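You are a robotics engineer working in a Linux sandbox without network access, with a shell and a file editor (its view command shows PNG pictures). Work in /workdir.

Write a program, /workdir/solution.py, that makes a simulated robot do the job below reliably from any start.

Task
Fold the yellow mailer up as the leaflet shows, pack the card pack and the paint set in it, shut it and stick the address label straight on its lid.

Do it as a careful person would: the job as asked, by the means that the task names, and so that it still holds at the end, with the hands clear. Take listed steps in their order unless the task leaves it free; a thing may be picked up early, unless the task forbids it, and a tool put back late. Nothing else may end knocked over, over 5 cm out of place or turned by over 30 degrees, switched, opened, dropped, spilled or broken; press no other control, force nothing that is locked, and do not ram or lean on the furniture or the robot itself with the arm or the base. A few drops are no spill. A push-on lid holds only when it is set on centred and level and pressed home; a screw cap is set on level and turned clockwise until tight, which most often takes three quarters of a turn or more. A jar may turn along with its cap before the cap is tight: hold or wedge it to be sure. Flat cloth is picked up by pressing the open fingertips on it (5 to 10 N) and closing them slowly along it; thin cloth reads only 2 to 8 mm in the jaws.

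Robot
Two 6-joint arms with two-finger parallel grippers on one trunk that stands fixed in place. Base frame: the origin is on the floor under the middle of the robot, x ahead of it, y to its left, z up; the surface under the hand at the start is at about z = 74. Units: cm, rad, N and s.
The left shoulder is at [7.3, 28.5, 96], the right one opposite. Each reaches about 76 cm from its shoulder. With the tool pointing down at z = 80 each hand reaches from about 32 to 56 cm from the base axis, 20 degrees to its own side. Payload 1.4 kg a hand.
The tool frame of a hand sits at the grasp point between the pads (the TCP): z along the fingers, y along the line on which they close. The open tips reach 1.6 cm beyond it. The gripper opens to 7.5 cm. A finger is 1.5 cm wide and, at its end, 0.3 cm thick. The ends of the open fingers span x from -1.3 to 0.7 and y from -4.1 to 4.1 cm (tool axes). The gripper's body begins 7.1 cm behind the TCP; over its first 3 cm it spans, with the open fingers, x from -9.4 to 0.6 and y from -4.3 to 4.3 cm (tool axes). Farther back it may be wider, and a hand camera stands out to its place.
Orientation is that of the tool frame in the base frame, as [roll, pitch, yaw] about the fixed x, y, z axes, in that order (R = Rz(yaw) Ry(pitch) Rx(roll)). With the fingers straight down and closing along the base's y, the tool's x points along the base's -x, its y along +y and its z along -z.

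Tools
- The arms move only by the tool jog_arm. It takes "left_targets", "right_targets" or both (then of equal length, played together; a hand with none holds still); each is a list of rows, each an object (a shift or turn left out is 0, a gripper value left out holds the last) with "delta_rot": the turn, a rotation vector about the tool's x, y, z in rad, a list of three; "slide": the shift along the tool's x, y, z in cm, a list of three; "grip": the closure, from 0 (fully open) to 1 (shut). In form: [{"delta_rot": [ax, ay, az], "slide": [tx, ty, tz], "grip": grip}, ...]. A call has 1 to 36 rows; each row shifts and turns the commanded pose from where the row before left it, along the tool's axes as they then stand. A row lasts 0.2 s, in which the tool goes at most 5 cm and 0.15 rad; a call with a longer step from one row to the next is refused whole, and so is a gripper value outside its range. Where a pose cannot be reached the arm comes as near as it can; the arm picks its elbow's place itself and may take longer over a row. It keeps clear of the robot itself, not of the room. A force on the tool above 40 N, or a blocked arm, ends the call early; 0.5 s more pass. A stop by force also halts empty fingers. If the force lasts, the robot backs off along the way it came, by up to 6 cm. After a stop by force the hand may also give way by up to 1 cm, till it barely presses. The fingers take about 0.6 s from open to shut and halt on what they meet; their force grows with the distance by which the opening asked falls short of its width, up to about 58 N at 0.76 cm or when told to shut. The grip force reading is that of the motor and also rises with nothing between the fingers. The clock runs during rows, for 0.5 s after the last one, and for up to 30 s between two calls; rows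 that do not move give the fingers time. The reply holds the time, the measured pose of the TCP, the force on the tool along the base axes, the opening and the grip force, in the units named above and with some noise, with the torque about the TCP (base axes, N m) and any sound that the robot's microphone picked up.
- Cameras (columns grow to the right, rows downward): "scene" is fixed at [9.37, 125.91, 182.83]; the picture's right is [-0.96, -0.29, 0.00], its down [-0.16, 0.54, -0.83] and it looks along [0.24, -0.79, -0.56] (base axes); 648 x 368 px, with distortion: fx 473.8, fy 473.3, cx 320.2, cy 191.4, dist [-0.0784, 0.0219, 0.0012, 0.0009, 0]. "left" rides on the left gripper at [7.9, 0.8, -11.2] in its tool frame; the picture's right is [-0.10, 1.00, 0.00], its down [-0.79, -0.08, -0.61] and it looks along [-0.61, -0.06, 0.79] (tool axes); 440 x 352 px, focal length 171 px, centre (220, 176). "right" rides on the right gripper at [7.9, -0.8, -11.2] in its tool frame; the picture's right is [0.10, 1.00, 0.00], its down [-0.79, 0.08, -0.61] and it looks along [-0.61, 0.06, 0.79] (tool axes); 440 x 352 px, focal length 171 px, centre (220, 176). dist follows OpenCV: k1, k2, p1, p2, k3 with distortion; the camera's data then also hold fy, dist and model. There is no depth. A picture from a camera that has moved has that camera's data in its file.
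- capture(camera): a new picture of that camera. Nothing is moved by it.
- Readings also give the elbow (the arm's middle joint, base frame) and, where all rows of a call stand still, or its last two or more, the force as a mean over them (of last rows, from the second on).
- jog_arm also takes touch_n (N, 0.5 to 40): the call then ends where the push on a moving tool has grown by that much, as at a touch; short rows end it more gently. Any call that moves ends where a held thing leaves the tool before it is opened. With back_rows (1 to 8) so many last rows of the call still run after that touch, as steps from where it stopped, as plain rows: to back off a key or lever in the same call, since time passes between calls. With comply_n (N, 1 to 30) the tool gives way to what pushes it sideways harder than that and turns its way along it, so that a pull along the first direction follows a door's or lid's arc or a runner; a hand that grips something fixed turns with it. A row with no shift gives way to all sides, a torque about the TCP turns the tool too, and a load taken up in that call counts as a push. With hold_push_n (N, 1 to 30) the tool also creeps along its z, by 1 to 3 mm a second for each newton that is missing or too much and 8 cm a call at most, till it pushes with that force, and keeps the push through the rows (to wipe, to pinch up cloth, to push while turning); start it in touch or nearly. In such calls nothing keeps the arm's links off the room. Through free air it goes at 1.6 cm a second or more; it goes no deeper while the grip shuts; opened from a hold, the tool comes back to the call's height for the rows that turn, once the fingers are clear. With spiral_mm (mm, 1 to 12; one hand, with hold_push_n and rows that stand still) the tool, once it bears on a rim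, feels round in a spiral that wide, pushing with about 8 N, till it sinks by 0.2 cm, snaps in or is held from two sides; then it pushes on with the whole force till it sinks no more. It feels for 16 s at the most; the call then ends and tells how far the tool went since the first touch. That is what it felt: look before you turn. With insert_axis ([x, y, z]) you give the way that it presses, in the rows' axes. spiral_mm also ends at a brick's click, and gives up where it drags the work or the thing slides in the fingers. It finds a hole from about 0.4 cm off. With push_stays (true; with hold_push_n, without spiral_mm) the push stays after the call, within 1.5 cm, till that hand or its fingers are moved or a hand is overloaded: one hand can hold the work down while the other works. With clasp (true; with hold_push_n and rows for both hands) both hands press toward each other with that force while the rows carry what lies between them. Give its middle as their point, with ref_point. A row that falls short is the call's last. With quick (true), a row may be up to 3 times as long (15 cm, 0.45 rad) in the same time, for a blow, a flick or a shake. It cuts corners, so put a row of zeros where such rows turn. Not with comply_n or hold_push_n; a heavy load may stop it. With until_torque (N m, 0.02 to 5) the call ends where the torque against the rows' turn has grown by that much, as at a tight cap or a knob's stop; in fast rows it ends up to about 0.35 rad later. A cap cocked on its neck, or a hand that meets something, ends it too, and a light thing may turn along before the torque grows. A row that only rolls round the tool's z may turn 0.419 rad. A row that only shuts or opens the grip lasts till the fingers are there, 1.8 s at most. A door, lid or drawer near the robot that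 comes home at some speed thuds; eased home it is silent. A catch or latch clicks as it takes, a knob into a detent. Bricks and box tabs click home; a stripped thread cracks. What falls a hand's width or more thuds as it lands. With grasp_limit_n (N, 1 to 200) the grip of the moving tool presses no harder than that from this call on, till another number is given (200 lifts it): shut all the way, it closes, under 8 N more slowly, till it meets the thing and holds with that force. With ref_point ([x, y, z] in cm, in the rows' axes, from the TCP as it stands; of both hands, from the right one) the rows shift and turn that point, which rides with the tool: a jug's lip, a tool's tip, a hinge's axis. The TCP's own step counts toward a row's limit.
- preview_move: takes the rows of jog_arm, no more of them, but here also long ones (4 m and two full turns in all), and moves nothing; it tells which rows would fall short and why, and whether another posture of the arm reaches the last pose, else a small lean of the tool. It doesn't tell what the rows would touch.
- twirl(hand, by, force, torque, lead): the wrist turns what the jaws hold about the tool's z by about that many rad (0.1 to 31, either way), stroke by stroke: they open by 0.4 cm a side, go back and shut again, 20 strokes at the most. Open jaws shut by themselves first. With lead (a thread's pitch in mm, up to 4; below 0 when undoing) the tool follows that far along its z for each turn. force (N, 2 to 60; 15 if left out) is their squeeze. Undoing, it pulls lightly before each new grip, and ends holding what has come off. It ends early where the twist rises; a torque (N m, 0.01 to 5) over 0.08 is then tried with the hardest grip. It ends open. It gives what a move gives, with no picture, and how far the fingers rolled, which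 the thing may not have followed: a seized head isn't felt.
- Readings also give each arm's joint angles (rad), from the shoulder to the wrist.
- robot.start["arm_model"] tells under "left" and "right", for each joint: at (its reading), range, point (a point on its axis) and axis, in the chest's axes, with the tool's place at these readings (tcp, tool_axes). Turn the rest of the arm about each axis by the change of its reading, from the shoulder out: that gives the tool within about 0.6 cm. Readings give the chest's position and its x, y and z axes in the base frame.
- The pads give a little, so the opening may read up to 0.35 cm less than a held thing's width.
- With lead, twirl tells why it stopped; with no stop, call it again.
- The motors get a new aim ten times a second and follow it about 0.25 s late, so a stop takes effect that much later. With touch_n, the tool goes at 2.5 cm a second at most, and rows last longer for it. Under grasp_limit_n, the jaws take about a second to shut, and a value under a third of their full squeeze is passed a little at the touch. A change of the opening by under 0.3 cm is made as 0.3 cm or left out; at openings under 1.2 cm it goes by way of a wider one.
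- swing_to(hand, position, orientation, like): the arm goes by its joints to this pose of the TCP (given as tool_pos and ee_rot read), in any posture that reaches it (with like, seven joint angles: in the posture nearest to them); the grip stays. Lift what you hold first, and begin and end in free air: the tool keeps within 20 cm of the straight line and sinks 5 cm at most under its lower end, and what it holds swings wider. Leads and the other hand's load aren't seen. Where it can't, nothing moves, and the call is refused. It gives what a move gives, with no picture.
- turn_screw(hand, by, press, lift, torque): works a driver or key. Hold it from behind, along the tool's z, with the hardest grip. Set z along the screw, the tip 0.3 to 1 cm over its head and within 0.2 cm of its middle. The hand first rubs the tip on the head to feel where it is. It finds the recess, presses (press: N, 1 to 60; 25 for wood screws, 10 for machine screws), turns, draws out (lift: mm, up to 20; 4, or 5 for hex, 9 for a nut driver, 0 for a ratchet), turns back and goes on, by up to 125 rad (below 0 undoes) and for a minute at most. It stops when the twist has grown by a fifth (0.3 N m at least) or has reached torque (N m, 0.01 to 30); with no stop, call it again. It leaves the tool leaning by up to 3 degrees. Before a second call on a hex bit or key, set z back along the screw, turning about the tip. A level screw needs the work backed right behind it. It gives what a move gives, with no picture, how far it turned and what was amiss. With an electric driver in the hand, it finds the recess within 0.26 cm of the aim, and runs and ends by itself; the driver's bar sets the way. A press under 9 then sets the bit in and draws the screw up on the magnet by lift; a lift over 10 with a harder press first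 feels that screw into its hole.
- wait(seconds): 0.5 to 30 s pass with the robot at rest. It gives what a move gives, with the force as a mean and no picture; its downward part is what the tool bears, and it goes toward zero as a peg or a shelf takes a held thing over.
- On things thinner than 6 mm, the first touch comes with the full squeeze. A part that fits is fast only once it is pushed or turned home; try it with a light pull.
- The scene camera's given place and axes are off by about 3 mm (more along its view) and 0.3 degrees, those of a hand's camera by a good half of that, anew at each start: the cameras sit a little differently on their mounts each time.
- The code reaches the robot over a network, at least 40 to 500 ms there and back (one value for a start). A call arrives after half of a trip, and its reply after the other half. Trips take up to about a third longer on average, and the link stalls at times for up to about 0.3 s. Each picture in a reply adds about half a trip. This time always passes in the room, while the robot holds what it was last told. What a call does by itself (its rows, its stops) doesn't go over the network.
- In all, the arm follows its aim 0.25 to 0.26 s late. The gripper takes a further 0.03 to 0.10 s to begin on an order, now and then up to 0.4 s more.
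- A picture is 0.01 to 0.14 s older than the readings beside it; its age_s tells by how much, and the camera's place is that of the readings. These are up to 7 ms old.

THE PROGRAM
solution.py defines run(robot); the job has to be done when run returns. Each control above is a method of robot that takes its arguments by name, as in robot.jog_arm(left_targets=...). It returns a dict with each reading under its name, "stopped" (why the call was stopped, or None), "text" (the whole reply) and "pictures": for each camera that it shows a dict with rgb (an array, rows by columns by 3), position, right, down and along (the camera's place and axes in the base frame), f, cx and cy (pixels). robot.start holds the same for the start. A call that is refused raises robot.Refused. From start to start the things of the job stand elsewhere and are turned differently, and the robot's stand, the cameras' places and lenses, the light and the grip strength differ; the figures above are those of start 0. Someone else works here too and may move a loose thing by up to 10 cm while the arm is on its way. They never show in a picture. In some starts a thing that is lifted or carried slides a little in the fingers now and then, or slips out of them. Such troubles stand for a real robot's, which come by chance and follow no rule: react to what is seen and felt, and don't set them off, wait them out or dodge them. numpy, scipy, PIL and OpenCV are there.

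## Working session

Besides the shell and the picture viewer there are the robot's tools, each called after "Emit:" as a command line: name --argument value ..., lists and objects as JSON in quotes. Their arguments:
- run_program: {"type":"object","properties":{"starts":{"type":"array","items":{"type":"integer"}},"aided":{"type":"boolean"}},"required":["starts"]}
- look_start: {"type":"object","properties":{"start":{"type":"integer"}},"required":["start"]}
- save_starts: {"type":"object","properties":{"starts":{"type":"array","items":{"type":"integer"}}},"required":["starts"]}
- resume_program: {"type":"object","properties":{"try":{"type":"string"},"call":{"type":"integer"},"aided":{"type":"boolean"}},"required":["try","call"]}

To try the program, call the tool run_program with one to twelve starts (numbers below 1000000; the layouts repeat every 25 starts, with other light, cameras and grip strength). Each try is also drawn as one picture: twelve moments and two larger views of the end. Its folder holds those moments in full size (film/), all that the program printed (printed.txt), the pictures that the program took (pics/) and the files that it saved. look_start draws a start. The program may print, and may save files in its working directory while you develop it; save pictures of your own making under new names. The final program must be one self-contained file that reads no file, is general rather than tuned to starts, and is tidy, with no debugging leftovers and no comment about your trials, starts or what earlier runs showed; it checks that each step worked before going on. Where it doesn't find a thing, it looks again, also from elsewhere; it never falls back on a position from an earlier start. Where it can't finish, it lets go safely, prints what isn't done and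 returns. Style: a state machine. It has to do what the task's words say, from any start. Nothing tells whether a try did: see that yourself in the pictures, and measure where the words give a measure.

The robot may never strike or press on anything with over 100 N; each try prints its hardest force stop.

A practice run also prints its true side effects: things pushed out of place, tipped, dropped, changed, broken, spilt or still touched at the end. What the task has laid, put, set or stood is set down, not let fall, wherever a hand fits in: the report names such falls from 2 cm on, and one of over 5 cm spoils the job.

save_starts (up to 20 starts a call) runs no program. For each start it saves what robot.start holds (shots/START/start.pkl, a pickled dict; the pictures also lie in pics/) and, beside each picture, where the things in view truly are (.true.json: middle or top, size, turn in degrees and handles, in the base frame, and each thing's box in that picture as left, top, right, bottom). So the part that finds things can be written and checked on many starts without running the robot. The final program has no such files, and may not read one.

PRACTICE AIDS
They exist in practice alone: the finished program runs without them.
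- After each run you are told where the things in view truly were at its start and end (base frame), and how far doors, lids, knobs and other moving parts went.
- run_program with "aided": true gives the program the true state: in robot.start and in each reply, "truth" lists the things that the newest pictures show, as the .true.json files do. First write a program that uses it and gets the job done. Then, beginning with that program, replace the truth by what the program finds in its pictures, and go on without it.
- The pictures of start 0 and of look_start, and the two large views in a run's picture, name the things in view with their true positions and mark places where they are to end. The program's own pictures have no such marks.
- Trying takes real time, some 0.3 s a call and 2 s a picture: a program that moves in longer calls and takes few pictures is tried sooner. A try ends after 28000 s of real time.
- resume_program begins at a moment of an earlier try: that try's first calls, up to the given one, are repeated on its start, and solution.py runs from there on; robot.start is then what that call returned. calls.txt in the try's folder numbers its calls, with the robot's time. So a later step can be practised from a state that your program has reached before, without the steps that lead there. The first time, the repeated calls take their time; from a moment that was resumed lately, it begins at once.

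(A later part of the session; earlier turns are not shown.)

```bash
cd /workdir; cat src/c_spot.py src/c_watch.py; cat dev/h.py dev/hj.py dev/oracle.py dev/mk dev/bt
```

```text
# ---------------------------------------------------------------- finding the goods and the label

SIZES = {'card pack': vec(9, 5.6, 1.8), 'paint set': vec(8.8, 5, 1.8), 'label': vec(7, 9, 0)}
GRID = np.stack(np.meshgrid(np.arange(14.0, 90), np.arange(-62.0, 63), 0, indexing='ij'), -1)[:, :, 0]


def solid(size):
    """Corners of a box that stands on the origin."""
    return np.array(list(product((-0.5, 0.5), (-0.5, 0.5), (0, 1)))) * size


def likeness(view, name, mailer):
    """How much each pixel has the colour of a thing: white, teal, or more orange than the mailer."""
    hue, saturation, value = cv2.split(cv2.cvtColor(view.rgb / 255, cv2.COLOR_RGB2HSV))
    if name == 'label':
        return ramp(saturation, 0.24, 0.14) * ramp(value * (1 - saturation) / float(np.quantile(value, 0.98)), 0.52, 0.64)
    if name == 'paint set':
        return ramp(saturation, 0.3, 0.42) * ramp(np.abs(hue - 190), 19, 13) * ramp(value, 0.08, 0.14)
    on_mailer = cv2.dilate(view.cover(apply(mailer.frames, CORNERS)), np.ones((7, 7))) > 0
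    yellow = np.quantile(np.r_[hue[on_mailer & (view.card > 0.5)], 44], 0.35)
    top = np.where(on_mailer, yellow - 3, 50).astype(np.float32)
    return ramp(saturation, 0.42, 0.52) * ramp(hue, 12, 20) * ramp(top - hue, 0, 3) * ramp(value, 0.1, 0.2)


def without_holes(layer):
    outlines = cv2.findContours((layer > 0.5).astype(np.uint8), cv2.RETR_EXTERNAL, cv2.CHAIN_APPROX_SIMPLE)[0]
    filled = cv2.drawContours(np.zeros(layer.shape, np.uint8), outlines, -1, 1, cv2.FILLED)
    return np.maximum(layer, cv2.erode(cv2.morphologyEx(filled, cv2.MORPH_CLOSE, np.ones((5, 5))), np.ones((3, 3))))


def from_above(view, layer, z):
    """A layer of a picture, laid out on a level grid of centimetres."""
    return view.at(layer, view.project(GRID + z * Z))


def outline_step(view, layer, corners, offsets):
    """How much higher a layer is just inside a convex shape's outline than outside, and the outline's length."""
    hull = cv2.convexHull(view.project(corners).astype(np.float32))[:, 0]
    along = np.roll(hull, -1, 0) - hull
    lengths = np.linalg.norm(along, axis=1) + 1e-6
    points = hull + np.multiply.outer(np.arange(0.5, 12) / 12, along)
    across = np.multiply.outer(offsets, along[:, ::-1] * (1, -1) / lengths[:, None])[:, None]
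    pixels = np.stack([points - across, points + across])
    inside, beyond = view.at(layer, pixels)
    shown = np.all((pixels > 0) & (pixels < np.subtract(layer.shape[::-1], 1)), (0, -1))
    return np.mean((inside - beyond) * shown, (0, 1)) @ lengths, lengths.sum()


def spot(views, name, mailer, z, area):
    """A thing that lies at a height within an area of the grid: how much of its outline shows, and its pose."""
    size, layers = SIZES[name], [without_holes(likeness(view, name, mailer)) for view in views]

    def overlap(x):
        return sum(view.total(layer, [apply(flat_pose(*x, z), solid(size))]) for view, layer in zip(views, layers))

    def steps(x, offsets):
        corners = apply(flat_pose(*x, z), solid(size))
        return np.array([outline_step(view, layer, corners, offsets) for view, layer in zip(views, layers)]).T

    def sharpness(x):
        return steps(x, (0.7, 1.5, 3, 5))[0].sum()

    top = sum(from_above(view, layer, z + size[2]) for view, layer in zip(views, layers))
    peaks = (cv2.GaussianBlur(top, (0, 0), 2) - cv2.GaussianBlur(top, (0, 0), 5)) * area
    peaks *= peaks == cv2.dilate(peaks, np.ones((7, 7)))
    found = [(0, None)]
    for xy in GRID.reshape(-1, 3)[np.argsort(-peaks, None)[:min(3, np.sum(peaks > 0.1))], :2]:
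        starts = [climb(overlap, (*xy, yaw), (1, 1, 10), 2)[0] for yaw in (0, 60, 120)]
        x = climb(sharpness, max(starts, key=sharpness), (0.5, 0.5, 4), 4)[0]
        step, length = steps(x, (1, 2.5))
        found.append((np.max(step / (length + 20)), flat_pose(*x, z)))
    return max(found, key=lambda pair: pair[0])


def free_table(views):
    """Where the table's mat begins in front of the robot, and how far back its middle is bare."""
    mat = np.max([from_above(view, view.rgb[..., 1] / (view.rgb[..., 0] + 2) * view.clear, TABLE) for view in views], 0) > 1.09
    bare = mat | (np.max([from_above(view, view.card, TABLE) for view in views], 0) > 0.5)
    xs, ys = GRID[:, 0, 0], np.abs(GRID[0, :, 1])
    blocked = (bare[:, ys < 13].mean(1) < 0.8) & (xs > 58) | (xs == xs[-1])
    return xs[np.argmax(mat[:, ys < 32].mean(1) > 0.25)], xs[np.argmax(blocked)] - 1


# ---------------------------------------------------------------- keeping the map

Shot = namedtuple('Shot', 'hand q picture')
GOODS = ('card pack', 'paint set')
BOARD, FEEDER, LID_TOP = vec(13, 21, 1.1), vec(12, 14.4, 7.5), 6.3
WORK_AREA = (GRID[..., 0] > 18) & (GRID[..., 0] < 68)


class Looker(Arms):
    """Calibrates the arms and keeps track of the mailer, the goods and the label."""

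    def __init__(self, robot):
        super().__init__(robot)
        self.things = {}          # poses of the goods and the label while they lie about
        self.aboard = {}          # their poses in the mailer's frame once they are in it or on it
        self.carried = {}         # for a hand: what it carries, the tool's pose in that thing's frame, and where from
        self.locked = set()       # flaps that the tabs hold
        self.seen = self.mailer
        self.unsure = np.zeros(len(NAMES))
        self.views, self.board, self.table_edge = [], None, 0

    def shoot(self, hand):
        picture = self.robot.capture(camera=hand.name)['pictures'][hand.name]
        return Shot(hand, inverse(hand.side, camera_of(picture) @ inv(hand.mount))[0], picture)

    @staticmethod
    def view(shot):
        hand = shot.hand
        load = hand.load if hand.target.push.any() else 0
        return View(shot.picture, camera_pose(hand.side, shot.q, hand.errors, hand.mount, load))

    def scene_view(self):
        picture = self.robot.capture(camera='scene')['pictures']['scene']
        return View(picture, camera_of(picture), (0.01, 1.0))

    def viewpoints(self, hand, points, height, xs, ys):
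        """Free tool poses over a stretch of the table, and the share of some points that the camera sees from each."""
        draw = self.random.uniform
        poses = np.array([tip_at(aim(vec(draw(-0.1, 1), draw(-0.9, 0.4) * hand.side, -1), turn(Z, draw(-100, 100)) @ -X),
                                 (draw(*xs), draw(*sorted(ys)), TABLE + height + draw(0, 4))) for _ in range(500)])
        poses = poses[hand.room(poses) > 2]
        self.expect(len(poses), 'nowhere to look from')
        poses = poses[self.clearance(hand, poses, 0, self.mailer.frames, partner=self.other(hand).balls()) > 3.5]
        self.expect(len(poses), 'nowhere to look from')
        right, down, ahead = np.moveaxis(apply(np.linalg.inv(poses @ hand.mount), points), -1, 0)
        framed = (np.abs(right) < 1.15 * ahead) & (np.abs(down) < 0.9 * ahead)
        return poses, np.mean(framed & ((down < 0) | (np.abs(right) > 0.7 * ahead)), 1)

    # -- calibrating on the flat mailer

    def tour(self, hand, count, height, shots):
        """Add pictures of the mailer from postures unlike those of the pictures so far."""
        corners = apply(self.mailer.frames, CORNERS).reshape(-1, 3)
        poses, shares = self.viewpoints(hand, corners, height, (30, 52), (-6 * hand.side, 20 * hand.side))
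        poses, weights = poses[shares >= min(0.5, np.median(shares))], vec(1.5, 1.5, 1.5, 1, 1, 0.7)
        for _ in range(count):
            used = [shot.q * weights for shot in shots if shot.hand is hand]
            self.travel(hand, poses[cdist(inverse(hand.side, poses)[0] * weights, used).min(1).argmax()], 0)
            shots.append(self.shoot(hand))
        self.park(hand)

    def fit_arms(self, shots, passes):
        """Calibrate both arms. Gives the share of the pictures that agree with the result."""
        for rough in passes:
            sightings = [sighting(shot.hand.side, shot.q, shot.hand.mount, self.view(shot), self.mailer, rough) for shot in shots]
            sightings = [s for s in sightings if s]
            self.expect(len(sightings) > 0.6 * len(shots), 'the mailer does not lie where it did')
            place, errors, misfits = fit_errors(sightings, self.mailer.place, {side: hand.errors for side, hand in self.hands.items()})
            self.mailer = self.seen = Mailer(place)
            for side, hand in self.hands.items():
                hand.errors = errors[side]
                hand.target = hand.target._replace(pose=true_pose(side, hand.wanted_q, hand.errors))
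        self.views = [self.view(shot) for shot in shots]
        return np.sum(misfits < 3) / len(shots)

    # -- the mailer

    def spreads(self):
        """How far each flap may be from where it is expected."""
        usual = [0.1 if kind(name) in ('base', 'rim') else 1 if name in self.locked or frame[2, 2] > 0.997 else 6
                 for name, frame in zip(NAMES, self.mailer.frames)]
        change = np.array([abs(self.mailer.angles[name] - self.seen.angles[name]) for name in NAMES])
        free = [name not in self.locked and kind(name) not in ('base', 'rim') for name in NAMES]
        return np.maximum(usual, free * np.minimum(self.unsure + (change > 5) * (5 + change / 3), 35))

    def look(self):
        """Update the mailer from both hands' cameras."""
        self.views = [self.view(self.shoot(hand)) for hand in self.hands.values()]
        poses = [*self.things.items(), *((name, self.mailer.place @ M) for name, M in self.aboard.items()),
                 *((name, hand.pose @ inv(grip)) for hand, (name, grip, _) in self.carried.items())]
        shapes = [apply(M, solid(SIZES[name] + vec(0.8, 0.8, 0.3))) for name, M in poses if name in self.aboard or name != 'label']
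        for view in self.views:
            view.ignore(np.reshape(shapes, (-1, 8, 3)))
        spreads = self.spreads()
        best = track(self.views, self.mailer, spreads)
        if best.fit < 0.25:
            spots = self.mailer.place[:2, 3] + list(product((-7, 0, 7), repeat=2))
            moved = search(self.views, self.mailer, spots, yaw_of(self.mailer.place) + vec(-30, -15, 0, 15, 30))
            again = track(self.views, moved, spreads)
            best = again if again.fit > best.fit + 0.05 else best
        self.expect(best.fit > 0.1, 'the mailer does not look as it should')
        self.mailer = self.seen = best.mailer
        self.unsure = np.where(best.told | (spreads <= 6), 0, 0.8 * spreads)

    # -- the goods and the label

    def level(self, name, point):
        """Height of what a thing would lie on at a point."""
        if np.all(np.abs(apply(inv(self.mailer.place), point)[:2]) < (9.3, 5.9)):
            return TABLE + (LID_TOP if name == 'label' else CARD)
        if name == 'label':
            return TABLE + FEEDER[2]
        return TABLE + BOARD[2] * (self.board is None or np.all(np.abs(apply(inv(self.board), point)[:2]) < BOARD[:2] / 2))

    def notice(self, name, expected=None):
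        """A thing's pose in the last pictures, and whether that is certain. Half a view confirms an expected pose."""
        z = self.level(name, vec(0, 0, 0)) if expected is None else expected[2, 3]
        for _ in range(2):
            share, M = spot(self.views, name, self.mailer, z, WORK_AREA)
            if M is None or abs(self.level(name, M[:3, 3]) - z) < 0.1:
                break
            z = self.level(name, M[:3, 3])
        if share < 0.25:
            return None, False
        if abs(wrap(yaw_of(M) - (-90 if expected is None else yaw_of(expected)))) > 90:
            M = M @ pose(turn(Z, 180))
        return M, share > 0.62 or share > 0.4 and expected is not None and np.all(np.less(distance(M, expected), (1.5, 0.15)))

    def seek(self, name, expected=None):
        """Find a thing, from other viewpoints if need be."""
        for attempt in range(7):
            M, certain = self.notice(name, expected)
            if certain:
                return M
            guess = M if M is not None and attempt % 3 < 2 else expected if attempt == 0 else None
            if guess is None:
                guess = flat_pose(self.random.uniform(28, 52), self.random.uniform(-45, 45), 0)
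            x, y = guess[:2, 3]
            hand = self.hands[1 if y > 0 else -1]
            self.park(self.other(hand))
            poses, shares = self.viewpoints(hand, apply(guess, solid(vec(14, 14, 0))), 13, (min(x, 48) - 6, x + 12), (y - 12, y + 12))
            self.travel(hand, poses[np.argmax(shares + 0.3 * -poses[:, 2, 2])], 0)
            self.views = self.views[-1:] + [self.view(self.shoot(hand))]
        raise Trouble('the %s is not to be seen' % name)

    def note(self, name, M):
        """Put a thing on the map."""
        self.things[name] = M
        if name == 'label':
            self.obstacles['feeder'] = block(M @ pose(None, (0, 2.6, -FEEDER[2])), FEEDER)
        else:
            self.obstacles[name] = block(M, SIZES[name])

    def survey(self):
        """Map the table's free stretch, the feeder, the goods and the board that they lie on."""
        views, self.board = self.views, None
        for name in SIZES:
            self.views = views
            self.note(name, self.seek(name, self.things.get(name)))
        first, second = (self.things[name][:3, 3] for name in GOODS)
        x, y, _ = second - first
        self.board = flat_pose(*(first + second)[:2] / 2, np.degrees(np.arctan2(-x, y)))
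        self.table_edge, far = free_table(views)
        self.obstacles.update(board=block(self.board, BOARD), leaflet=block(flat_pose(far + 11, 0, 0), (22, 200, 30)))
        self.obstacles.pop('unseen', None)


# ======================= dev harness
import builtins, os, pickle, sys, types
np.set_printoptions(precision=2, suppress=True, linewidth=170)
OFFLINE='/runs/' not in os.getcwd()
START=0 if OFFLINE else int(os.getcwd().split('start')[-1]); VAR=START//25
def print(*a,**k):
    if OFFLINE: return builtins.print(*a,**k)
    with open('out.txt','a') as f: builtins.print(*a,file=f,**k)
TN={'front wall':'front','back wall':'back','lid':'lid','tuck flap':'tuck'}
for _s,_w in((1,'right'),(-1,'left')):
    for _a,_b in(('front ear','front ear'),('back ear','back ear'),('lid wing','wing'),('outer wall','outer'),('wall top','rim'),('inner wall','inner')): TN[_w+' '+_a]=(_b,_s)
def short(n): return n[:2] if isinstance(n,str) else 'LR'[n[1]>0]+''.join(w[0] for w in n[0].split())
def show_angles(A): return ' '.join('%s=%.0f'%(short(n),v) for n,v in A.items() if abs(v)>1.4)
class Spy:
    "counts calls, keeps the newest truth, logs"
    def __init__(s,robot,n=0):
        s.robot=robot; s.n=n; s.start=robot.start; s.Refused=robot.Refused; s.truth={}; s.job=None; s.fresh={}; s.time=0; s.note(robot.start)
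    def note(s,r):
        s.last=r; s.time=r.get('time',s.time); s.fresh={t['name']:t for t in r.get('truth',[])}; s.truth.update(s.fresh); s.stamp={**s.__dict__.get('stamp',{}),**dict.fromkeys(s.fresh,s.n)}
    def __getattr__(s,name):
        f=getattr(s.robot,name)
        def g(**k):
            r=f(**k); s.n+=1; s.note(r)
            for l in r['text'].split('\n'):
                if any(w in l for w in ('lick','sound','thud','heard')): print('  SOUND #%d'%s.n,l[:100])
            return r
        return g
    def angles(s,fresh=False): return {TN[n[14:]]:t['now'] for n,t in (s.fresh if fresh else s.truth).items() if 'now' in t and n[14:] in TN}
    def mailer(s):
        t=s.truth['yellow mailer']; m=Mailer(flat_pose(*t['centre'][:2],t['yaw']),s.angles())
        P=[(TN[n[14:]],u['centre']) for n,u in s.fresh.items() if 'now' in u]
        if len(P)>3 and t['tilt']<2:
            c=lambda n:np.r_[(PANELS[n][3].min(0)+PANELS[n][3].max(0))/2,.15]
            L=np.array([apply(inv(m.place)@m.frames[NAMES.index(n)],c(n)) for n,_ in P])[:,:2]; W=np.array([p for _,p in P])[:,:2]
            L=L-L.mean(0); W=W-W.mean(0); yaw=np.degrees(np.arctan2((L[:,0]*W[:,1]-L[:,1]*W[:,0]).sum(),(L*W).sum()))
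            m=m.but({'place':flat_pose(*t['centre'][:2],t['yaw']+np.clip(wrap(yaw-t['yaw']),-.5,.5))})
        return m
_play=Arms.play
VERBOSE=True; OBS=True
def _logged(self,paths,**o):
    stop=_play(self,paths,**o); sp=self.robot; r=sp.last
    if VERBOSE or stop:
        B=self.mailer.place; out='#%d %.0fs'%(sp.n,sp.time)
        for h in paths:
            M=h.pose; W=paths[h][-1].pose
            out+=' %s %s miss %s %.1f° F %s o%.2f'%(h.name[0],apply(inv(B)@M,(0,0,TIP)).round(1),(B[:3,:3].T@(apply(M,(0,0,TIP))-apply(W,(0,0,TIP)))).round(2),np.degrees(distance(M,W)[1]),(B[:3,:3].T@r[h.name+'_wrist_force']).round(),h.opening)
            d=distance(h.commanded,h.read)
            if d[0]>3: out+=' lag%.1f/%.2f'%d
        extra=[l for l in r['text'].split('\n') if not l.startswith(('left','right','chest','time','truth','stopped')) or 'short' in l]
        A=sp.angles(True); old=getattr(self,'_shown',{}); ch={n:v for n,v in A.items() if abs(v-old.get(n,0))>1.5}; self._shown={**old,**ch}
        out+=' '+' '.join('%s=%.0f'%(short(n),v) for n,v in ch.items())
        t=sp.fresh.get('yellow mailer')
        if t:
            D=inv(B)@getattr(self,'G',np.eye(4))@flat_pose(*t['centre'][:2],t['yaw'],t['centre'][2]-.15)
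            if np.linalg.norm(D[:3,3])>.35 or abs(yaw_of(D))>1.5 or t['tilt']>1: out+=' |box %.1f %.1f %.1f %.0f° t%.0f'%(*D[:3,3],yaw_of(D),t['tilt'])
        print(' '.join(out.split()).replace(' miss ',' m').replace('. ',' ').replace('.]',']').replace('[ ','['),(stop or '')[:75])
    return stop
Arms.play=_logged
def _register():
    m=types.ModuleType('sol'); sys.modules['sol']=m
    for k,v in list(globals().items()):
        if isinstance(v,type) and v.__module__ in(__name__,'sol'): v.__module__='sol'; setattr(m,k,v)
def checkpoint(job,tag=''):
    if OFFLINE: return
    _register(); sp=job.robot; keep=job.views; job.robot=None; job.views=job.views[-2:]
    pickle.dump((job,sp.truth,tag),open('ck_%d.pkl'%sp.n,'wb')); job.robot=sp; job.views=keep
    print('== CK %d %s t=%.0f'%(sp.n,tag,sp.time),show_angles(sp.angles()))
def restore(robot,run,n):
    _register(); job,tr,tag=pickle.load(open('/workdir/runs/%s/ck_%d.pkl'%(run,n),'rb')); job.robot=Spy(robot,n); job.robot.truth={**tr,**job.robot.truth}; return job,tag
def next_variant():
    "successive runs take successive entries of dev/queue"
    q=open('/workdir/dev/queue').read().split(); open('/workdir/dev/queue','w').write(' '.join(q[1:])); print('VARIANT',q[0]); return q[0]

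_jaws=Arms.jaws
def _lj(self,hand,o,**k):
    _jaws(self,hand,o,**k); sp=self.robot; r=sp.last
    if OFFLINE: return
    A=sp.angles(True); old=getattr(self,'_shown',{}); ch={n:v for n,v in A.items() if abs(v-old.get(n,0))>1.5}; self._shown={**old,**ch}
    s_=-hand.side; o_,m_,i_=(A.get((n,s_),np.nan) for n in('outer','rim','inner')); tab=' tab %.2f %.2f '%(9.32+6.12*cosd(o_)+.67*cosd(o_+m_)+6.19*cosd(o_+m_+i_),.15+6.12*sind(o_)+.67*sind(o_+m_)+6.19*sind(o_+m_+i_)-.15*abs(cosd(o_+m_+i_)))
    print(tab+'#%d jaws %.2f>%.2f grip %.0f Fz %.0f'%(sp.n,o,hand.opening,r[hand.name+'_finger_force'],r[hand.name+'_wrist_force'][2]),' '.join('%s=%.0f'%(short(n),v) for n,v in ch.items()),(r['stopped'] or '')[:70])
Arms.jaws=_lj

import time
TRUE_NAME={'card pack':'card pack','paint set':'paint set','label':'address label'}
def true_thing(T,n): t=T[TRUE_NAME[n]]; return flat_pose(*t['centre'][:2],t['yaw'],t['centre'][2]-SIZES[n][2]/2)
def pl(M): return '%.1f %.1f %.0f'%(M[0,3],M[1,3],yaw_of(M))
def dpl(A,B): D=inv(A)@B; return '%.2f %.2f %.1f°'%(D[0,3],D[1,3],yaw_of(D))
ORACLE=False; RESUME={}; STOP_AT=None
_look=Looker.look; _track=track; _fit=Looker.fit_arms; _notice=Looker.notice; _survey=Looker.survey
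def _tr(views,mailer,spreads):
    cams=[v.camera for v in views]; r=_track(views,mailer,spreads); TRACKS.append((cams,mailer.place,dict(mailer.angles),spreads,r)); return r
TRACKS=[]
def _lk(self):
    sp=self.robot; TRACKS.clear(); n0=sp.n; t0=time.process_time()
    try: _look(self)
    except Trouble:
        if not ORACLE: raise
    finally:
        if TRACKS:
            fresh=[n for n,k in sp.stamp.items() if k>n0]; sp.fresh={n:sp.truth[n] for n in fresh}
            T=sp.mailer(); T=T.but({'place':self.G@T.place}); m=self.mailer; cams,P0,A0,spreads,r=TRACKS[0]; known=[TN[n[14:]] for n in fresh if n[14:] in TN]
            pickle.dump(dict(pics=[v.picture for v in self.views],cams=cams,dark=[v.dark>0 for v in self.views],clear=[v.clear>0 for v in self.views],prior=(P0,A0),spreads=spreads,true=(T.place,T.angles),known=known,tilt=sp.truth['yellow mailer']['tilt'],got=(m.place,m.angles)),open('look_%04d.pkl'%sp.n,'wb'))
            bad=' '.join('%s %.0f>%.0f(%.0f)'%(short(n),A0[n],m.angles[n],T.angles[n]) for n in known if abs(m.angles[n]-T.angles[n])>4)
            print(' LOOK #%d %.0fs cpu%.1f fit %s off %s | %s | ERR %s'%(sp.n,sp.time,time.process_time()-t0,' '.join('%.2f'%t[-1].fit for t in TRACKS),dpl(T.place,m.place),show_angles({n:T.angles[n] for n in NAMES if n in known}),bad),'TILT %d'%sp.truth['yellow mailer']['tilt'] if sp.truth['yellow mailer']['tilt']>1 else '')
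    if ORACLE: self.mailer=self.seen=Mailer(T.place,{**A0,**{n:T.angles[n] for n in known}}); self.unsure*=0
def _ft(self,shots,passes):
    sp=self.robot; t0=time.process_time()
    pickle.dump(dict(shots=[(s.hand.side,s.q,s.hand.mount,s.picture) for s in shots],errors={s:h.errors for s,h in self.hands.items()},place=self.mailer.place,true=sp.mailer().place,truth=sp.truth),open('cal_%04d.pkl'%sp.n,'wb'))
    r=_fit(self,shots,passes); T=sp.mailer().place; self.G=self.mailer.place@inv(T)
    print(' FIT #%d %.0fs cpu%.0f share %.2f true %s gauge %s'%(sp.n,sp.time,time.process_time()-t0,r,pl(T),dpl(T,self.mailer.place))); return r
def _nt(self,name,expected=None):
    M,ok=_notice(self,name,expected); sp=self.robot
    if TRUE_NAME[name] in sp.truth:
        T=self.G@true_thing(sp.truth,name)
        pickle.dump(dict(pics=[v.picture for v in self.views[-3:]],cams=[v.camera for v in self.views[-3:]],name=name,true=T,mailer=(self.mailer.place,self.mailer.angles),expected=expected),open('thing_%04d_%s.pkl'%(sp.n,name[0]),'wb'))
        print(' NOTICE #%d'%sp.n,name,ok,'true',pl(T),'z%.1f'%T[2,3],'off',None if M is None else dpl(T,M)+' dz%.1f'%(M[2,3]-T[2,3]),'in box frame',dpl(self.G@sp.mailer().place,T))
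    return M,ok
def _sv(self): _survey(self); print(' SURVEY edge',self.table_edge,'far',inv(self.obstacles['leaflet'][0])[0,3]-11,'board',pl(self.board))
if not OFFLINE: Looker.look=_lk; Looker.fit_arms=_ft; Looker.notice=_nt; Looker.survey=_sv; track=_tr
class Stop(Exception): pass
def _wrap(name,st):
    (action,*args),nxt,back=st
    def act(job,*a):
        if name==STOP_AT: raise Stop
        if name not in getattr(job,'passed',()) or name.startswith('make'): checkpoint(job,name)
        action(job,*a); flush_efforts(); job.passed=getattr(job,'passed',set())|{name}
    return (act,*args),nxt,back
STATES={n:_wrap(n,s) for n,s in STATES.items()}
_effort=Rehearsal.effort; EFFORTS=[]
def _ef(self,phase):
    IMAGINING.append(1); P=self.mailer.place
    try: e=_effort(self,phase)
    finally: IMAGINING.pop()
    EFFORTS.append('%.0f %.0f %.0f: %s'%(P[0,3],P[1,3],yaw_of(P),'%.1f'%e if e<999 else 'x%d'%(len(phase)-e//1000))); return e
Rehearsal.effort=_ef
_pm=Job.place_mailer; _slide=Folder.slide_path
def flush_efforts():
    if EFFORTS and not QUIET: print(' EFFORTS',' | '.join(EFFORTS))
    EFFORTS.clear()
def _sp(self,goal):
    flush_efforts(); r=_slide(self,goal)
    if not QUIET: print(' SLIDE',pl(self.mailer.place),'>',pl(goal),len(r))
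    return r
Folder.slide_path=_sp
def prepare(job): pass
def run(robot):
    if START in RESUME and robot.start.get('time',1)>0: job,state=restore(robot,*RESUME[START])
    else: job,state=Job(Spy(robot)),next(iter(STATES)); job.G=np.eye(4)
    prepare(job)
    try: undone=work(job,state)
    except Stop: undone='stopped'
    except Exception:
        import traceback; undone='CRASH'; print(traceback.format_exc())
    print('END',undone,'t=%.0f'%job.robot.time); builtins.print('END',undone)

_choose=Folder.choose
QUIET=False; IMAGINING=[]
_imagine=Folder.imagine
def _im(self,*a):
    IMAGINING.append(1)
    try: return _imagine(self,*a)
    finally: IMAGINING.pop()
Folder.imagine=_im
def eases(self,w,touching,partner):
    P=np.array([k[0] for k in w.keys]); o=self.other(w.hand); p=o.balls(None if o.busy else o.parking) if partner is None else partner
    return np.minimum(w.hand.room(P),self.clearance(w.hand,P,np.array([k[1] for k in w.keys]),np.array([k[2].frames for k in w.keys]),touching,p)),p
def _ch(self,ways,touching,what,partner=None):
    if QUIET or IMAGINING: return _choose(self,ways,touching,what,partner)
    try: w=_choose(self,ways,touching,what,partner)
    except Trouble:
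        w=max(ways,key=lambda w:eases(self,w,touching,partner)[0].min()); e,p=eases(self,w,touching,partner); j=int(np.argmin(e)); print('  best',e.round(1),w.hand.name,desc(w.settings),why(self,w.hand,*w.keys[j],touching,p)); raise
    e,p=eases(self,w,touching,partner); j=int(np.argmin(e))
    print(' >',what,w.hand.name,desc(w.settings),'cost %.1f'%w.cost,'k%d'%j,why(self,w.hand,*w.keys[j],touching,p)); return w
def why(self,hand,M,o,m,touching,partner):
    q,mg=inverse(hand.side,M); q=q-hand.errors[:6]; r=np.minimum(q-LIMITS[:,0],LIMITS[:,1]-q); out=[(20*(r.min()-.06),'j%d'%(r.argmin()+1)),(2*mg-1.2,'reach')]
    C=arm_balls(hand.side,M,o); F=FINGERS
    for n,ob in self.obstacles.items():
        g=outside(ob,C)-RADII
        if n in touching: g[:F]=99
        out.append((g.min(),'%s/%s'%(n,ball(g.argmin()))))
    g=panel_gaps(m.frames,C)-RADII; g[np.array([n in touching for n in NAMES])|('table' in touching)&(m.frames[:,2,2]>.995),:F]=99; a,b=np.unravel_index(g.argmin(),g.shape); out.append((g.min(),'%s/%s'%(short(NAMES[a]),ball(b))))
    if partner is not None: out.append(((cdist(C,partner.reshape(-1,3))-RADII[:,None]-np.resize(RADII,partner.size//3)).min()-1,'other'))
    return ' '.join('%s:%.1f'%(n,v) for v,n in sorted(out)[:2])
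def ball(i):
    F=2*len(FINGER)
    return 'finger%d'%(i%len(FINGER)) if i<F else 'body' if i<F+10 else 'cam' if i<F+14 else 'link%d'%(i-F-14)
def desc(s):
    if isinstance(s,np.ndarray) and s.shape==(4,4) and abs(s[2,2])>.5: return 'xy %.1f %.1f yaw %.0f tilt %.0f'%(s[0,3],s[1,3],yaw_of(s),np.degrees(np.arccos(abs(s[2,2]))))
    if isinstance(s,np.ndarray) and s.shape==(4,4): return 'at %.1f %.1f slant %.0f f%d'%(s[0,3],s[1,3],np.degrees(np.arctan2(-s[0,2],-s[1,2])),np.sign(np.cross(Z,s[:3,2])@s[:3,0]))
    if isinstance(s,np.ndarray) and s.shape==(3,3): return 'yaw %.0f tilt %.0f'%(yaw_of(s),np.degrees(np.arccos(abs(s[2,2]))))
    if isinstance(s,np.ndarray) and s.shape==(3,): return '%.1f/%.1f'%tuple(s[:2])
    if isinstance(s,float): return '%.3g'%s
    if isinstance(s,dict): return ' '.join('%s=%.0f'%(short(n),v) for n,v in s.items() if n!='place')
    if isinstance(s,(tuple,list)): return '('+', '.join(desc(x) for x in s)+')'
    return str(s)
Folder.choose=_ch
_route=Arms.route
def _rt(self,hand,goal,opening):
    try: return _route(self,hand,goal,opening)
    except Trouble:
        o=max(opening,hand.target.opening); p=self.other(hand).balls(); qs=[inverse(hand.side,M)[0] for M in (hand.target.pose,goal)]
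        print('  NOWAY',hand.name,qs[0],qs[1],hand.target.pose[:3,3],goal[:3,3],'cargo',len(hand.cargo),'|',' | '.join(why(self,hand,chain(hand.side,qs[0]*(1-t)+qs[1]*t)[0],o,self.mailer,[],p) for t in (0,.1,.3,.5,.7,.9,1)),show_angles(self.mailer.angles)); globals()['DBG']=deepcopy({**vars(self),'robot':None,'views':[]}),hand.side,goal,opening; raise
Arms.route=_rt
ORACLE=True
#!/bin/bash
# mk [extra files]: aided build; mk final: the plain program
cd /workdir
if [ "$1" = final ]; then cat src/[a-g]_*.py > solution.py; else cat src/[a-g]_*.py dev/h.py dev/hj.py "$@" > solution.py; fi
python3 -c "import ast;ast.parse(open('solution.py').read())"
#!/bin/bash
# bt run pattern [before] [after] [nth]
grep -n "$2" /workdir/runs/$1/out.txt | sed -n "${5:-1}p" | cut -d: -f1 | { read n; sed -n "$((n-${3:-12})),$((n+${4:-0}))p" /workdir/runs/$1/out.txt; } | sed 's/ cpu[0-9.]*//; s/| ERR.*//; s/(the readings are.*//' | cut -c1-165
```

```bash
cd /workdir; for s in 2 0 11 15; do echo "=== $s"; grep -n "Could not\|END\|CK" runs/070_start$s/out.txt | sed -n '/fold the right wing/,$p' | cut -c1-130 | head -24; done
```

```text
=== 2
791:== CK 873 fold the right wing t=1261 Ri=98 Rr=81 Rfe=90 Ro=90 Lfe=90 fr=91 Rbe=90 Lo=90 ba=89 Lr=84 Li=96 Lbe=90
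806:== CK 888 fold the left wing t=1294 Ri=98 Rr=81 Rfe=90 Ro=90 Lfe=90 fr=91 Rbe=90 Lo=90 ba=89 Rw=95 Lr=83 Li=96 Lbe=90 li=-2
822:== CK 903 fold the tuck flap t=1319 Ri=100 Rr=79 Rfe=90 Ro=90 Lfe=90 fr=91 Rbe=90 Lo=90 ba=89 Rw=95 Lr=83 Li=96 Lbe=90 Lw=95
835:== CK 918 shut the lid t=1347 Ri=100 Rr=79 Rfe=90 Ro=90 Lfe=90 fr=90 Rbe=90 Lo=90 ba=90 Rw=95 Lr=83 Li=96 Lbe=90 Lw=95 tu=56
858:Could not shut the lid: the lid does not stay shut.
860:== CK 944 make room to finish t=1383 Ri=100 Rr=79 Rfe=90 Ro=90 Lfe=90 fr=90 Rbe=90 Lo=90 ba=91 Rw=95 Lr=83 Li=96 Lbe=90 Lw=95 
862:== CK 944 shut the lid t=1383 Ri=100 Rr=79 Rfe=90 Ro=90 Lfe=90 fr=90 Rbe=90 Lo=90 ba=91 Rw=95 Lr=83 Li=96 Lbe=90 Lw=95 li=62 t
887:== CK 970 stick the label on t=1421 Ri=101 Rr=78 Rfe=90 Ro=90 Lfe=90 fr=90 Rbe=90 Lo=90 ba=91 Rw=95 Lr=82 Li=97 Lbe=90 Lw=95 l
927:Could not stick the label on: the label is not to be seen.
932:== CK 1015 make room to finish t=1494 Ri=101 Rr=78 Rfe=90 Ro=90 Lfe=90 fr=90 Rbe=90 Lo=90 ba=91 Rw=94 Lr=82 Li=97 Lbe=90 Lw=95
959:END CRASH t=1494
=== 0
531:== CK 584 fold the right wing t=1023 Rfe=90 Rbe=90 Rr=85 Ri=94 Ro=90 fr=90 ba=90 Lfe=90 Lo=90 Lr=86 Li=93 Lbe=90
553:== CK 607 fold the left wing t=1069 Rw=96 Rfe=90 Rbe=90 Rr=84 Ri=94 Ro=90 fr=90 ba=89 Lfe=90 Lo=90 Lr=84 Li=95 Lbe=90
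568:== CK 622 fold the tuck flap t=1100 Rw=96 Rfe=90 Rbe=90 Rr=83 Ri=96 Ro=90 fr=90 ba=89 Lfe=90 Lo=90 Lr=84 Li=95 Lbe=90 Lw=96
581:== CK 636 shut the lid t=1127 Rw=96 Rfe=90 Rbe=90 Rr=83 Ri=96 Ro=90 fr=90 tu=66 ba=91 Lfe=90 Lo=90 Lr=84 Li=95 Lbe=90 Lw=96
605:Could not shut the lid: the lid does not stay shut.
607:== CK 663 make room to finish t=1164 Rw=96 Rfe=90 Rbe=90 Rr=83 Ri=96 li=50 Ro=90 fr=90 tu=88 ba=91 Lfe=90 Lo=90 Lr=84 Li=95 Lb
609:== CK 663 shut the lid t=1164 Rw=96 Rfe=90 Rbe=90 Rr=83 Ri=96 li=50 Ro=90 fr=90 tu=88 ba=91 Lfe=90 Lo=90 Lr=84 Li=95 Lbe=90 Lw
631:Could not shut the lid: the lid does not stay shut.
633:== CK 688 make room to finish t=1200 Rw=95 Rfe=90 Rbe=90 Rr=83 Ri=96 li=66 Ro=90 fr=90 tu=104 ba=90 Lfe=90 Lo=90 Lr=84 Li=96 L
635:== CK 688 shut the lid t=1200 Rw=95 Rfe=90 Rbe=90 Rr=83 Ri=96 li=66 Ro=90 fr=90 tu=104 ba=90 Lfe=90 Lo=90 Lr=84 Li=96 Lbe=90 L
659:== CK 713 stick the label on t=1241 Rw=95 Rfe=90 Rbe=90 Rr=82 Ri=97 li=51 Ro=90 fr=90 tu=88 ba=91 Lfe=90 Lo=90 Lr=83 Li=96 Lbe
698:Could not stick the label on: the label is not on the lid.
703:== CK 757 make room to finish t=1326 Rw=95 Rfe=90 Rbe=90 Rr=82 Ri=97 li=51 Ro=90 fr=90 tu=72 ba=91 Lfe=90 Lo=90 Lr=83 Li=96 Lb
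705:== CK 757 stick the label on t=1326 Rw=95 Rfe=90 Rbe=90 Rr=82 Ri=97 li=51 Ro=90 fr=90 tu=72 ba=91 Lfe=90 Lo=90 Lr=83 Li=96 Lbe
724:Could not stick the label on: the label is not to be seen.
729:== CK 780 make room to finish t=1374 Rw=95 Rfe=90 Rbe=90 Rr=82 Ri=97 li=51 Ro=90 fr=90 tu=72 ba=91 Lfe=90 Lo=90 Lr=83 Li=96 Lb
731:== CK 780 stick the label on t=1374 Rw=95 Rfe=90 Rbe=90 Rr=82 Ri=97 li=51 Ro=90 fr=90 tu=72 ba=91 Lfe=90 Lo=90 Lr=83 Li=96 Lbe
750:Could not stick the label on: the label is not to be seen.
755:== CK 803 make room to finish t=1431 Rw=95 Rfe=90 Rbe=90 Rr=82 Ri=97 li=51 Ro=90 fr=90 tu=72 ba=91 Lfe=90 Lo=90 Lr=83 Li=96 Lb
757:== CK 803 stick the label on t=1431 Rw=95 Rfe=90 Rbe=90 Rr=82 Ri=97 li=51 Ro=90 fr=90 tu=72 ba=91 Lfe=90 Lo=90 Lr=83 Li=96 Lbe
775:Could not stick the label on: the label is not to be seen.
780:== CK 825 make room to finish t=1481 Rw=95 Rfe=90 Rbe=90 Rr=82 Ri=97 li=51 Ro=90 fr=90 tu=72 ba=91 Lfe=90 Lo=90 Lr=83 Li=96 Lb
782:== CK 825 stick the label on t=1481 Rw=95 Rfe=90 Rbe=90 Rr=82 Ri=97 li=51 Ro=90 fr=90 tu=72 ba=91 Lfe=90 Lo=90 Lr=83 Li=96 Lbe
799:Could not stick the label on: the label is not to be seen.
=== 11
641:== CK 693 fold the right wing t=1066 fr=90 Rfe=90 Lfe=90 Ri=96 Rr=83 Ro=90 Rbe=90 Lo=90 Lr=83 ba=89 Lbe=90 Li=96
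656:== CK 707 fold the left wing t=1092 fr=90 Rfe=90 Lfe=90 Ri=96 Rr=82 Ro=90 Rbe=90 Lo=90 Lr=82 Rw=95 ba=89 Lbe=90 Li=98
671:== CK 722 fold the tuck flap t=1119 fr=90 Rfe=90 Lfe=90 Ri=98 Rr=81 Ro=90 Rbe=90 Lo=90 Lr=82 Rw=95 ba=89 Lbe=90 Li=98 Lw=95
684:== CK 736 shut the lid t=1144 fr=90 Rfe=90 Lfe=90 Ri=98 Rr=81 Ro=90 Rbe=90 Lo=90 Lr=82 Rw=95 ba=90 Lbe=90 Li=98 Lw=95 tu=53
708:== CK 761 stick the label on t=1180 fr=90 Rfe=90 Lfe=90 Ri=98 Rr=81 Ro=90 Rbe=90 Lo=90 Lr=82 Rw=95 ba=91 Lbe=90 Li=98 Lw=95 li
735:Could not stick the label on: the label is not on the lid.
740:== CK 792 make room to finish t=1227 fr=91 Rfe=90 Lfe=90 Ri=98 Rr=81 Ro=90 Rbe=90 Lo=90 Lr=82 Rw=95 ba=91 Lbe=90 Li=98 Lw=95 l
742:== CK 792 stick the label on t=1227 fr=91 Rfe=90 Lfe=90 Ri=98 Rr=81 Ro=90 Rbe=90 Lo=90 Lr=82 Rw=95 ba=91 Lbe=90 Li=98 Lw=95 li
758:Could not stick the label on: the label is not to be seen.
763:== CK 812 make room to finish t=1270 fr=91 Rfe=90 Lfe=90 Ri=98 Rr=81 Ro=90 Rbe=90 Lo=90 Lr=82 Rw=95 ba=91 Lbe=90 Li=98 Lw=95 l
765:== CK 812 stick the label on t=1270 fr=91 Rfe=90 Lfe=90 Ri=98 Rr=81 Ro=90 Rbe=90 Lo=90 Lr=82 Rw=95 ba=91 Lbe=90 Li=98 Lw=95 li
780:Could not stick the label on: the label is not to be seen.
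785:== CK 831 make room to finish t=1307 fr=91 Rfe=90 Lfe=90 Ri=98 Rr=81 Ro=90 Rbe=90 Lo=90 Lr=82 Rw=95 ba=91 Lbe=90 Li=98 Lw=95 l
787:== CK 831 stick the label on t=1307 fr=91 Rfe=90 Lfe=90 Ri=98 Rr=81 Ro=90 Rbe=90 Lo=90 Lr=82 Rw=95 ba=91 Lbe=90 Li=98 Lw=95 li
803:Could not stick the label on: the label is not to be seen.
808:== CK 851 make room to finish t=1340 fr=91 Rfe=90 Lfe=90 Ri=98 Rr=81 Ro=90 Rbe=90 Lo=90 Lr=82 Rw=95 ba=91 Lbe=90 Li=98 Lw=95 l
810:== CK 851 stick the label on t=1340 fr=91 Rfe=90 Lfe=90 Ri=98 Rr=81 Ro=90 Rbe=90 Lo=90 Lr=82 Rw=95 ba=91 Lbe=90 Li=98 Lw=95 li
828:Could not stick the label on: the label is not to be seen.
829:END stick the label on t=1378
=== 15
562:== CK 612 fold the right wing t=1095 Ri=91 Rr=89 Ro=90 Rfe=90 Lfe=90 Lo=90 Lr=82 Li=98 fr=91 Rbe=90 Lbe=90 ba=89
576:== CK 626 fold the left wing t=1127 Ri=91 Rr=89 Ro=90 Rfe=90 Lfe=90 Lo=90 Lr=80 Li=99 fr=91 Rbe=90 Lbe=90 ba=89 Rw=96
592:== CK 641 fold the tuck flap t=1160 Ri=92 Rr=88 Ro=90 Rfe=90 Lfe=90 Lo=90 Lr=80 Li=99 fr=91 Rbe=90 Lbe=90 ba=89 Rw=96 Lw=95
605:== CK 656 shut the lid t=1193 Ri=92 Rr=87 Ro=90 Rfe=90 Lfe=90 Lo=90 Lr=80 Li=99 fr=90 Rbe=90 Lbe=90 ba=90 Rw=96 Lw=95 tu=56
630:== CK 682 stick the label on t=1231 Ri=93 Rr=87 Ro=90 Rfe=90 Lfe=90 Lo=90 Lr=80 Li=99 fr=90 Rbe=90 Lbe=90 ba=91 li=50 Rw=95 Lw
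670:Could not stick the label on: the label is not to be seen.
675:== CK 727 make room to finish t=1317 Ri=93 Rr=87 Ro=90 Rfe=90 Lfe=90 Lo=90 Lr=80 Li=99 fr=90 Rbe=90 Lbe=90 ba=91 li=50 Rw=95 L
702:END CRASH t=1317
```

```bash
cd /workdir; sed -n 822,858p runs/070_start2/out.txt | cut -c1-170; echo; sed -n 684,708p runs/070_start11/out.txt | cut -c1-170; grep -n "def shut\|def corner" -A32 dev/old/x5.py | head -90 | cut -c1-200
```

```text
== CK 903 fold the tuck flap t=1319 Ri=100 Rr=79 Rfe=90 Ro=90 Lfe=90 fr=91 Rbe=90 Lo=90 ba=89 Rw=95 Lr=83 Li=96 Lbe=90 Lw=95
 > pinch a flap left ((-2.5, -15, -1), 2.4, 18, (li=-6 tu=94)) cost 1.1 k0 reach:2.3 j4:3.7
#904 1322s r [22.7 -7.7 19.5] m[-0.26 -0.11 0.07] 0.1° F [-0 -2 -2] o0.00 
#906 1331s l [-4 5.6 26.4] m[0.01 0.2 0.06] 0.1° F [3 1 1] o4.60 
 LOOK #908 1331s cpu0.6 fit 0.50 off 0.10 0.04 0.3° | ba=89 Rfe=90 Rw=95 Ro=90 Rr=79 Ri=100 Lbe=90 Lw=95 Lr=83 | ERR  
#909 1333s l [-2.6 6.8 20.9] m[-0.1 0.1 0.05] 0.3° F [2 2 2] o4.60 
#910 1335s l [-2.3 6.6 20.7] m[0.23 -0.01 -0.09] 0.4° F [-3 -2 -1] o1.35 
#911 1336s l [-2.2 6.6 20.8] m[0.28 -0.27 -0.12] 0.8° F [1 -1 1] o0.25 tu=8 li=6 |box -0.1 2.7 0.0 -1° t1 
#912 1338s l [-2.2 5.8 20.6] m[0.27 0.32 -0.18] 0.7° F [3 2 3] o0.20 li=9 ba=91 |box -0.2 2.8 0.0 -1° t0 
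#914 1343s l [-2.3 4.1 17.9] m[0.15 -0 0.08] 0.3° F [-0 -2 7] o0.20 lag3.2/0.11 tu=80 |box -0.2 2.8 -0.1 -1° t0 
#915 1345s l [-3.9 2.1 9.8] m[-1.37 -1.46 -4.84] 8.8° F [0 -1 -1] o3.60 li=1 tu=64 |box -0.2 2.8 -0.1 -1° t0 
#916 1347s l [-3.6 0.3 20.5] m[0.15 0.18 -0.22] 0.4° F [2 1 -1] o3.60 tu=56 |box -0.2 2.8 -0.1 -1° t0 
 LOOK #918 1347s cpu0.7 fit 0.36 off 0.03 0.05 0.2° | fr=90 tu=56 Rw=95 Rr=79 Lfe=90 Lbe=90 Lw=95 Lo=90 Lr=83 Li=96 | ERR  
== CK 918 shut the lid t=1347 Ri=100 Rr=79 Rfe=90 Ro=90 Lfe=90 fr=90 Rbe=90 Lo=90 ba=90 Rw=95 Lr=83 Li=96 Lbe=90 Lw=95 tu=56
 > shut the lid right (1, 22) cost 1.8 k4 Lw/finger12:2.3 j4:10.8
#919 1352s l [-35.9 -8.5 19.4] m[0 0.01 -0.08] 0.3° F [1 -2 -2] o0.00 
#920 1356s r [-0.1 5.1 24.2] m[-0.09 0.04 -0.17] 0.2° F [3 -4 -2] o4.90 
 LOOK #922 1356s cpu0.3 fit 0.46 off 0.00 -0.01 0.9° | ba=90 tu=56 Rbe=90 Rw=95 Rr=79 Ri=100 Lbe=90 Lw=95 Lr=83 Li=96 | ERR  
#923 1357s r [-0 5.6 21.7] m[-0.03 -0.07 0.15] 0.4° F [-0 -1 -0] o4.90 
#924 1358s r [0 5.1 20.3] m[0.02 0.18 -0.08] 0.5° F [-4 5 1] o5.80 tu=65 li=3 
#925 1360s r [0 4.5 19.1] m[0.02 0.14 0.33] 0.7° F [-1 2 2] o5.80 tu=83 
#926 1361s r [0.1 3.6 17.9] m[0.09 -0.01 0.66] 0.6° F [0 -1 2] o5.40 tu=94 li=8 
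#927 1362s r [0.1 3 16.3] m[0.12 -0.2 0.62] 0.5° F [1 -2 2] o4.80 tu=112 li=11 
#928 1363s r [-0.1 2.7 15.5] m[-0.12 0.44 1.32] 1.5° F [-1 -0 11] o3.65 lag3.2/0.07 tu=121 li=9 
#929 1364s r [-0.2 1.1 12.9] m[-0.16 -0.43 -0.1 ] 1.3° F [0 -1 5] o2.30 tu=147 li=28 
#930 1366s r [-0.1 -0.2 11.2] m[-0.1 -0.43 -0.63] 1.5° F [-2 2 5] o2.30 tu=149 li=42 
#931 1367s r [0 -1 10.1] m[0.02 -0.13 -0.45] 0.9° F [-2 1 2] o2.30 li=52 
#932 1368s r [0 -1.5 8.9] m[0 0.06 -0.21] 0.8° F [-1 -0 3] o2.30 li=62 
#933 1369s r [-0 -1.8 7.6] m[-0 0.19 0.01] 0.3° F [-0 0 3] o2.42 li=71 
#934 1373s r [-0 -3.7 8.5] m[-0.02 0.53 -0.12] 0.9° F [1 -2 2] o6.10 tu=103 
#935 1374s r [-0.2 -4 7.2] m[-0.19 0.41 -0.42] 1.0° F [-2 3 5] o6.10 tu=98 li=82 
#936 1375s r [-0.3 -4 7.2] m[-0.3 0.59 0.86] 1.5° F [-2 0 14] o6.10 lag4.0/0.10 
#937 1376s r [-0.3 -3.9 7.2] m[-0.31 0.66 0.91] 2.2° F [-0 1 20] o6.10 lag6.1/0.17 
#939 1380s r [0.3 -4.7 13.9] m[0.33 -0.13 -0.41] 0.6° F [1 -1 -2] o6.10 tu=105 li=62 
#940 1383s r [23.3 -9.9 19.3] m[-0.05 0.06 -0.21] 0.5° F [-0 1 2] o0.00 
 LOOK #942 1383s cpu1.1 fit 0.73 off 0.01 -0.08 0.7° | li=62 tu=105 Rfe=90 Rbe=90 Rw=95 Ro=90 Rr=79 Ri=100 | ERR  
Could not shut the lid: the lid does not stay shut.

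== CK 736 shut the lid t=1144 fr=90 Rfe=90 Lfe=90 Ri=98 Rr=81 Ro=90 Rbe=90 Lo=90 Lr=82 Rw=95 ba=90 Lbe=90 Li=98 Lw=95 tu=53
 > shut the lid left (-1, 22) cost 1.8 k4 Rw/finger12:2.3 j4:9.2
#737 1149s r [33.5 -10.3 19.5] m[-0.12 0.1 -0.01] 0.1° F [-1 -1 -1] o0.00 
#738 1152s l [-0.1 5.3 24.8] m[-0.09 0.01 0.28] 0.4° F [-5 -5 -2] o4.79 
 LOOK #740 1152s cpu0.3 fit 0.54 off 0.12 0.05 -0.2° | ba=90 tu=53 Rbe=90 Rw=95 Rr=81 Ri=98 Lbe=90 Lw=95 Lr=82 Li=98 | ERR  
#741 1154s l [0.2 5.9 21.7] m[0.17 0.04 -0 ] 0.1° F [1 1 1] o4.79 
#742 1155s l [0 5.3 20.6] m[0.01 0.3 0.03] 0.2° F [3 3 1] o5.77 tu=64 li=3 
#743 1156s l [0 4.6 19.3] m[0.02 0.12 0.4 ] 0.4° F [2 2 3] o6.05 tu=85 li=5 
#744 1157s l [-0 3.5 18 ] m[-0.04 -0.17 0.76] 0.2° F [1 0 4] o5.46 tu=95 li=9 
#745 1158s l [-0.1 3 16.4] m[-0.09 -0.18 0.7 ] 0.3° F [-1 -2 3] o4.83 tu=115 
#746 1159s l [0.1 2 14.4] m[0.11 -0.21 0.18] 0.6° F [-0 0 4] o3.64 tu=131 li=12 
#747 1160s l [0.2 2.3 13.7] m[0.16 0.71 0.77] 2.0° F [-1 -1 5] o2.38 lag3.2/0.09 tu=148 li=15 
#748 1161s l [0.2 0.1 11.2] m[0.16 -0.17 -0.66] 1.2° F [3 4 4] o2.38 tu=153 li=40 
#749 1163s l [0 -0.5 10.4] m[0.03 0.32 -0.14] 0.7° F [-0 -1 2] o2.31 li=48 stopped in row 2 (left hand): the held thing left the tool; the commanded p
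#750 1163s l [-0 -1.4 9.8] m[-0.02 -0.61 -0.7 ] 2.3° F [2 3 4] o2.34 li=53 |box -0.2 -0.5 -0.1 -0° t0 
#751 1164s l [-0.1 -1.9 8.6] m[-0.12 -0.37 -0.48] 1.4° F [1 2 3] o2.34 li=64 |box -0.2 -0.5 -0.1 -0° t0 
#752 1166s l [-0.1 -1.9 8 ] m[-0.07 0.08 0.37] 0.7° F [-1 2 1] o2.42 li=68 |box -0.2 -0.5 -0.1 1° t0 
#753 1170s l [0 -4.1 8.3] m[0.02 0.13 -0.32] 0.5° F [-3 -3 2] o6.02 tu=103 li=72 |box -0.1 -0.7 -0.1 1° t0 
#754 1171s l [0.1 -4.3 7.2] m[0.09 0.15 -0.37] 0.7° F [1 3 9] o6.02 li=82 tu=98 |box -0.1 -0.7 -0.1 1° t0 
#755 1172s l [0.1 -4.3 7.1] m[0.11 0.27 0.82] 0.9° F [-1 1 13] o5.98 lag4.1/0.10 |box -0.1 -0.7 -0.1 1° t0 
#756 1173s l [0.1 -4.3 7 ] m[0.13 0.32 0.75] 1.2° F [-1 1 22] o6.02 lag6.3/0.17 |box -0.1 -0.7 -0.1 1° t0 
#758 1176s l [-0.2 -4.7 13.8] m[-0.19 -0.16 -0.5 ] 1.7° F [2 2 -0] o5.98 tu=90 li=49 |box -0.2 -0.8 -0.1 1° t0 
#759 1180s l [-25.7 -11.9 19.3] m[-0.03 0.02 -0.12] 1.7° F [0 3 0] o0.00 |box -0.2 -0.8 -0.1 1° t0 
 LOOK #761 1180s cpu1.3 fit 0.29 off -0.00 0.03 -0.1° | tu=90 Lfe=90 Lbe=90 Lw=95 Lo=90 Lr=82 Li=98 | ERR tu 90>82(90) 
== CK 761 stick the label on t=1180 fr=90 Rfe=90 Lfe=90 Ri=98 Rr=81 Ro=90 Rbe=90 Lo=90 Lr=82 Rw=95 ba=91 Lbe=90 Li=98 Lw=95 li=49 tu=90
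```

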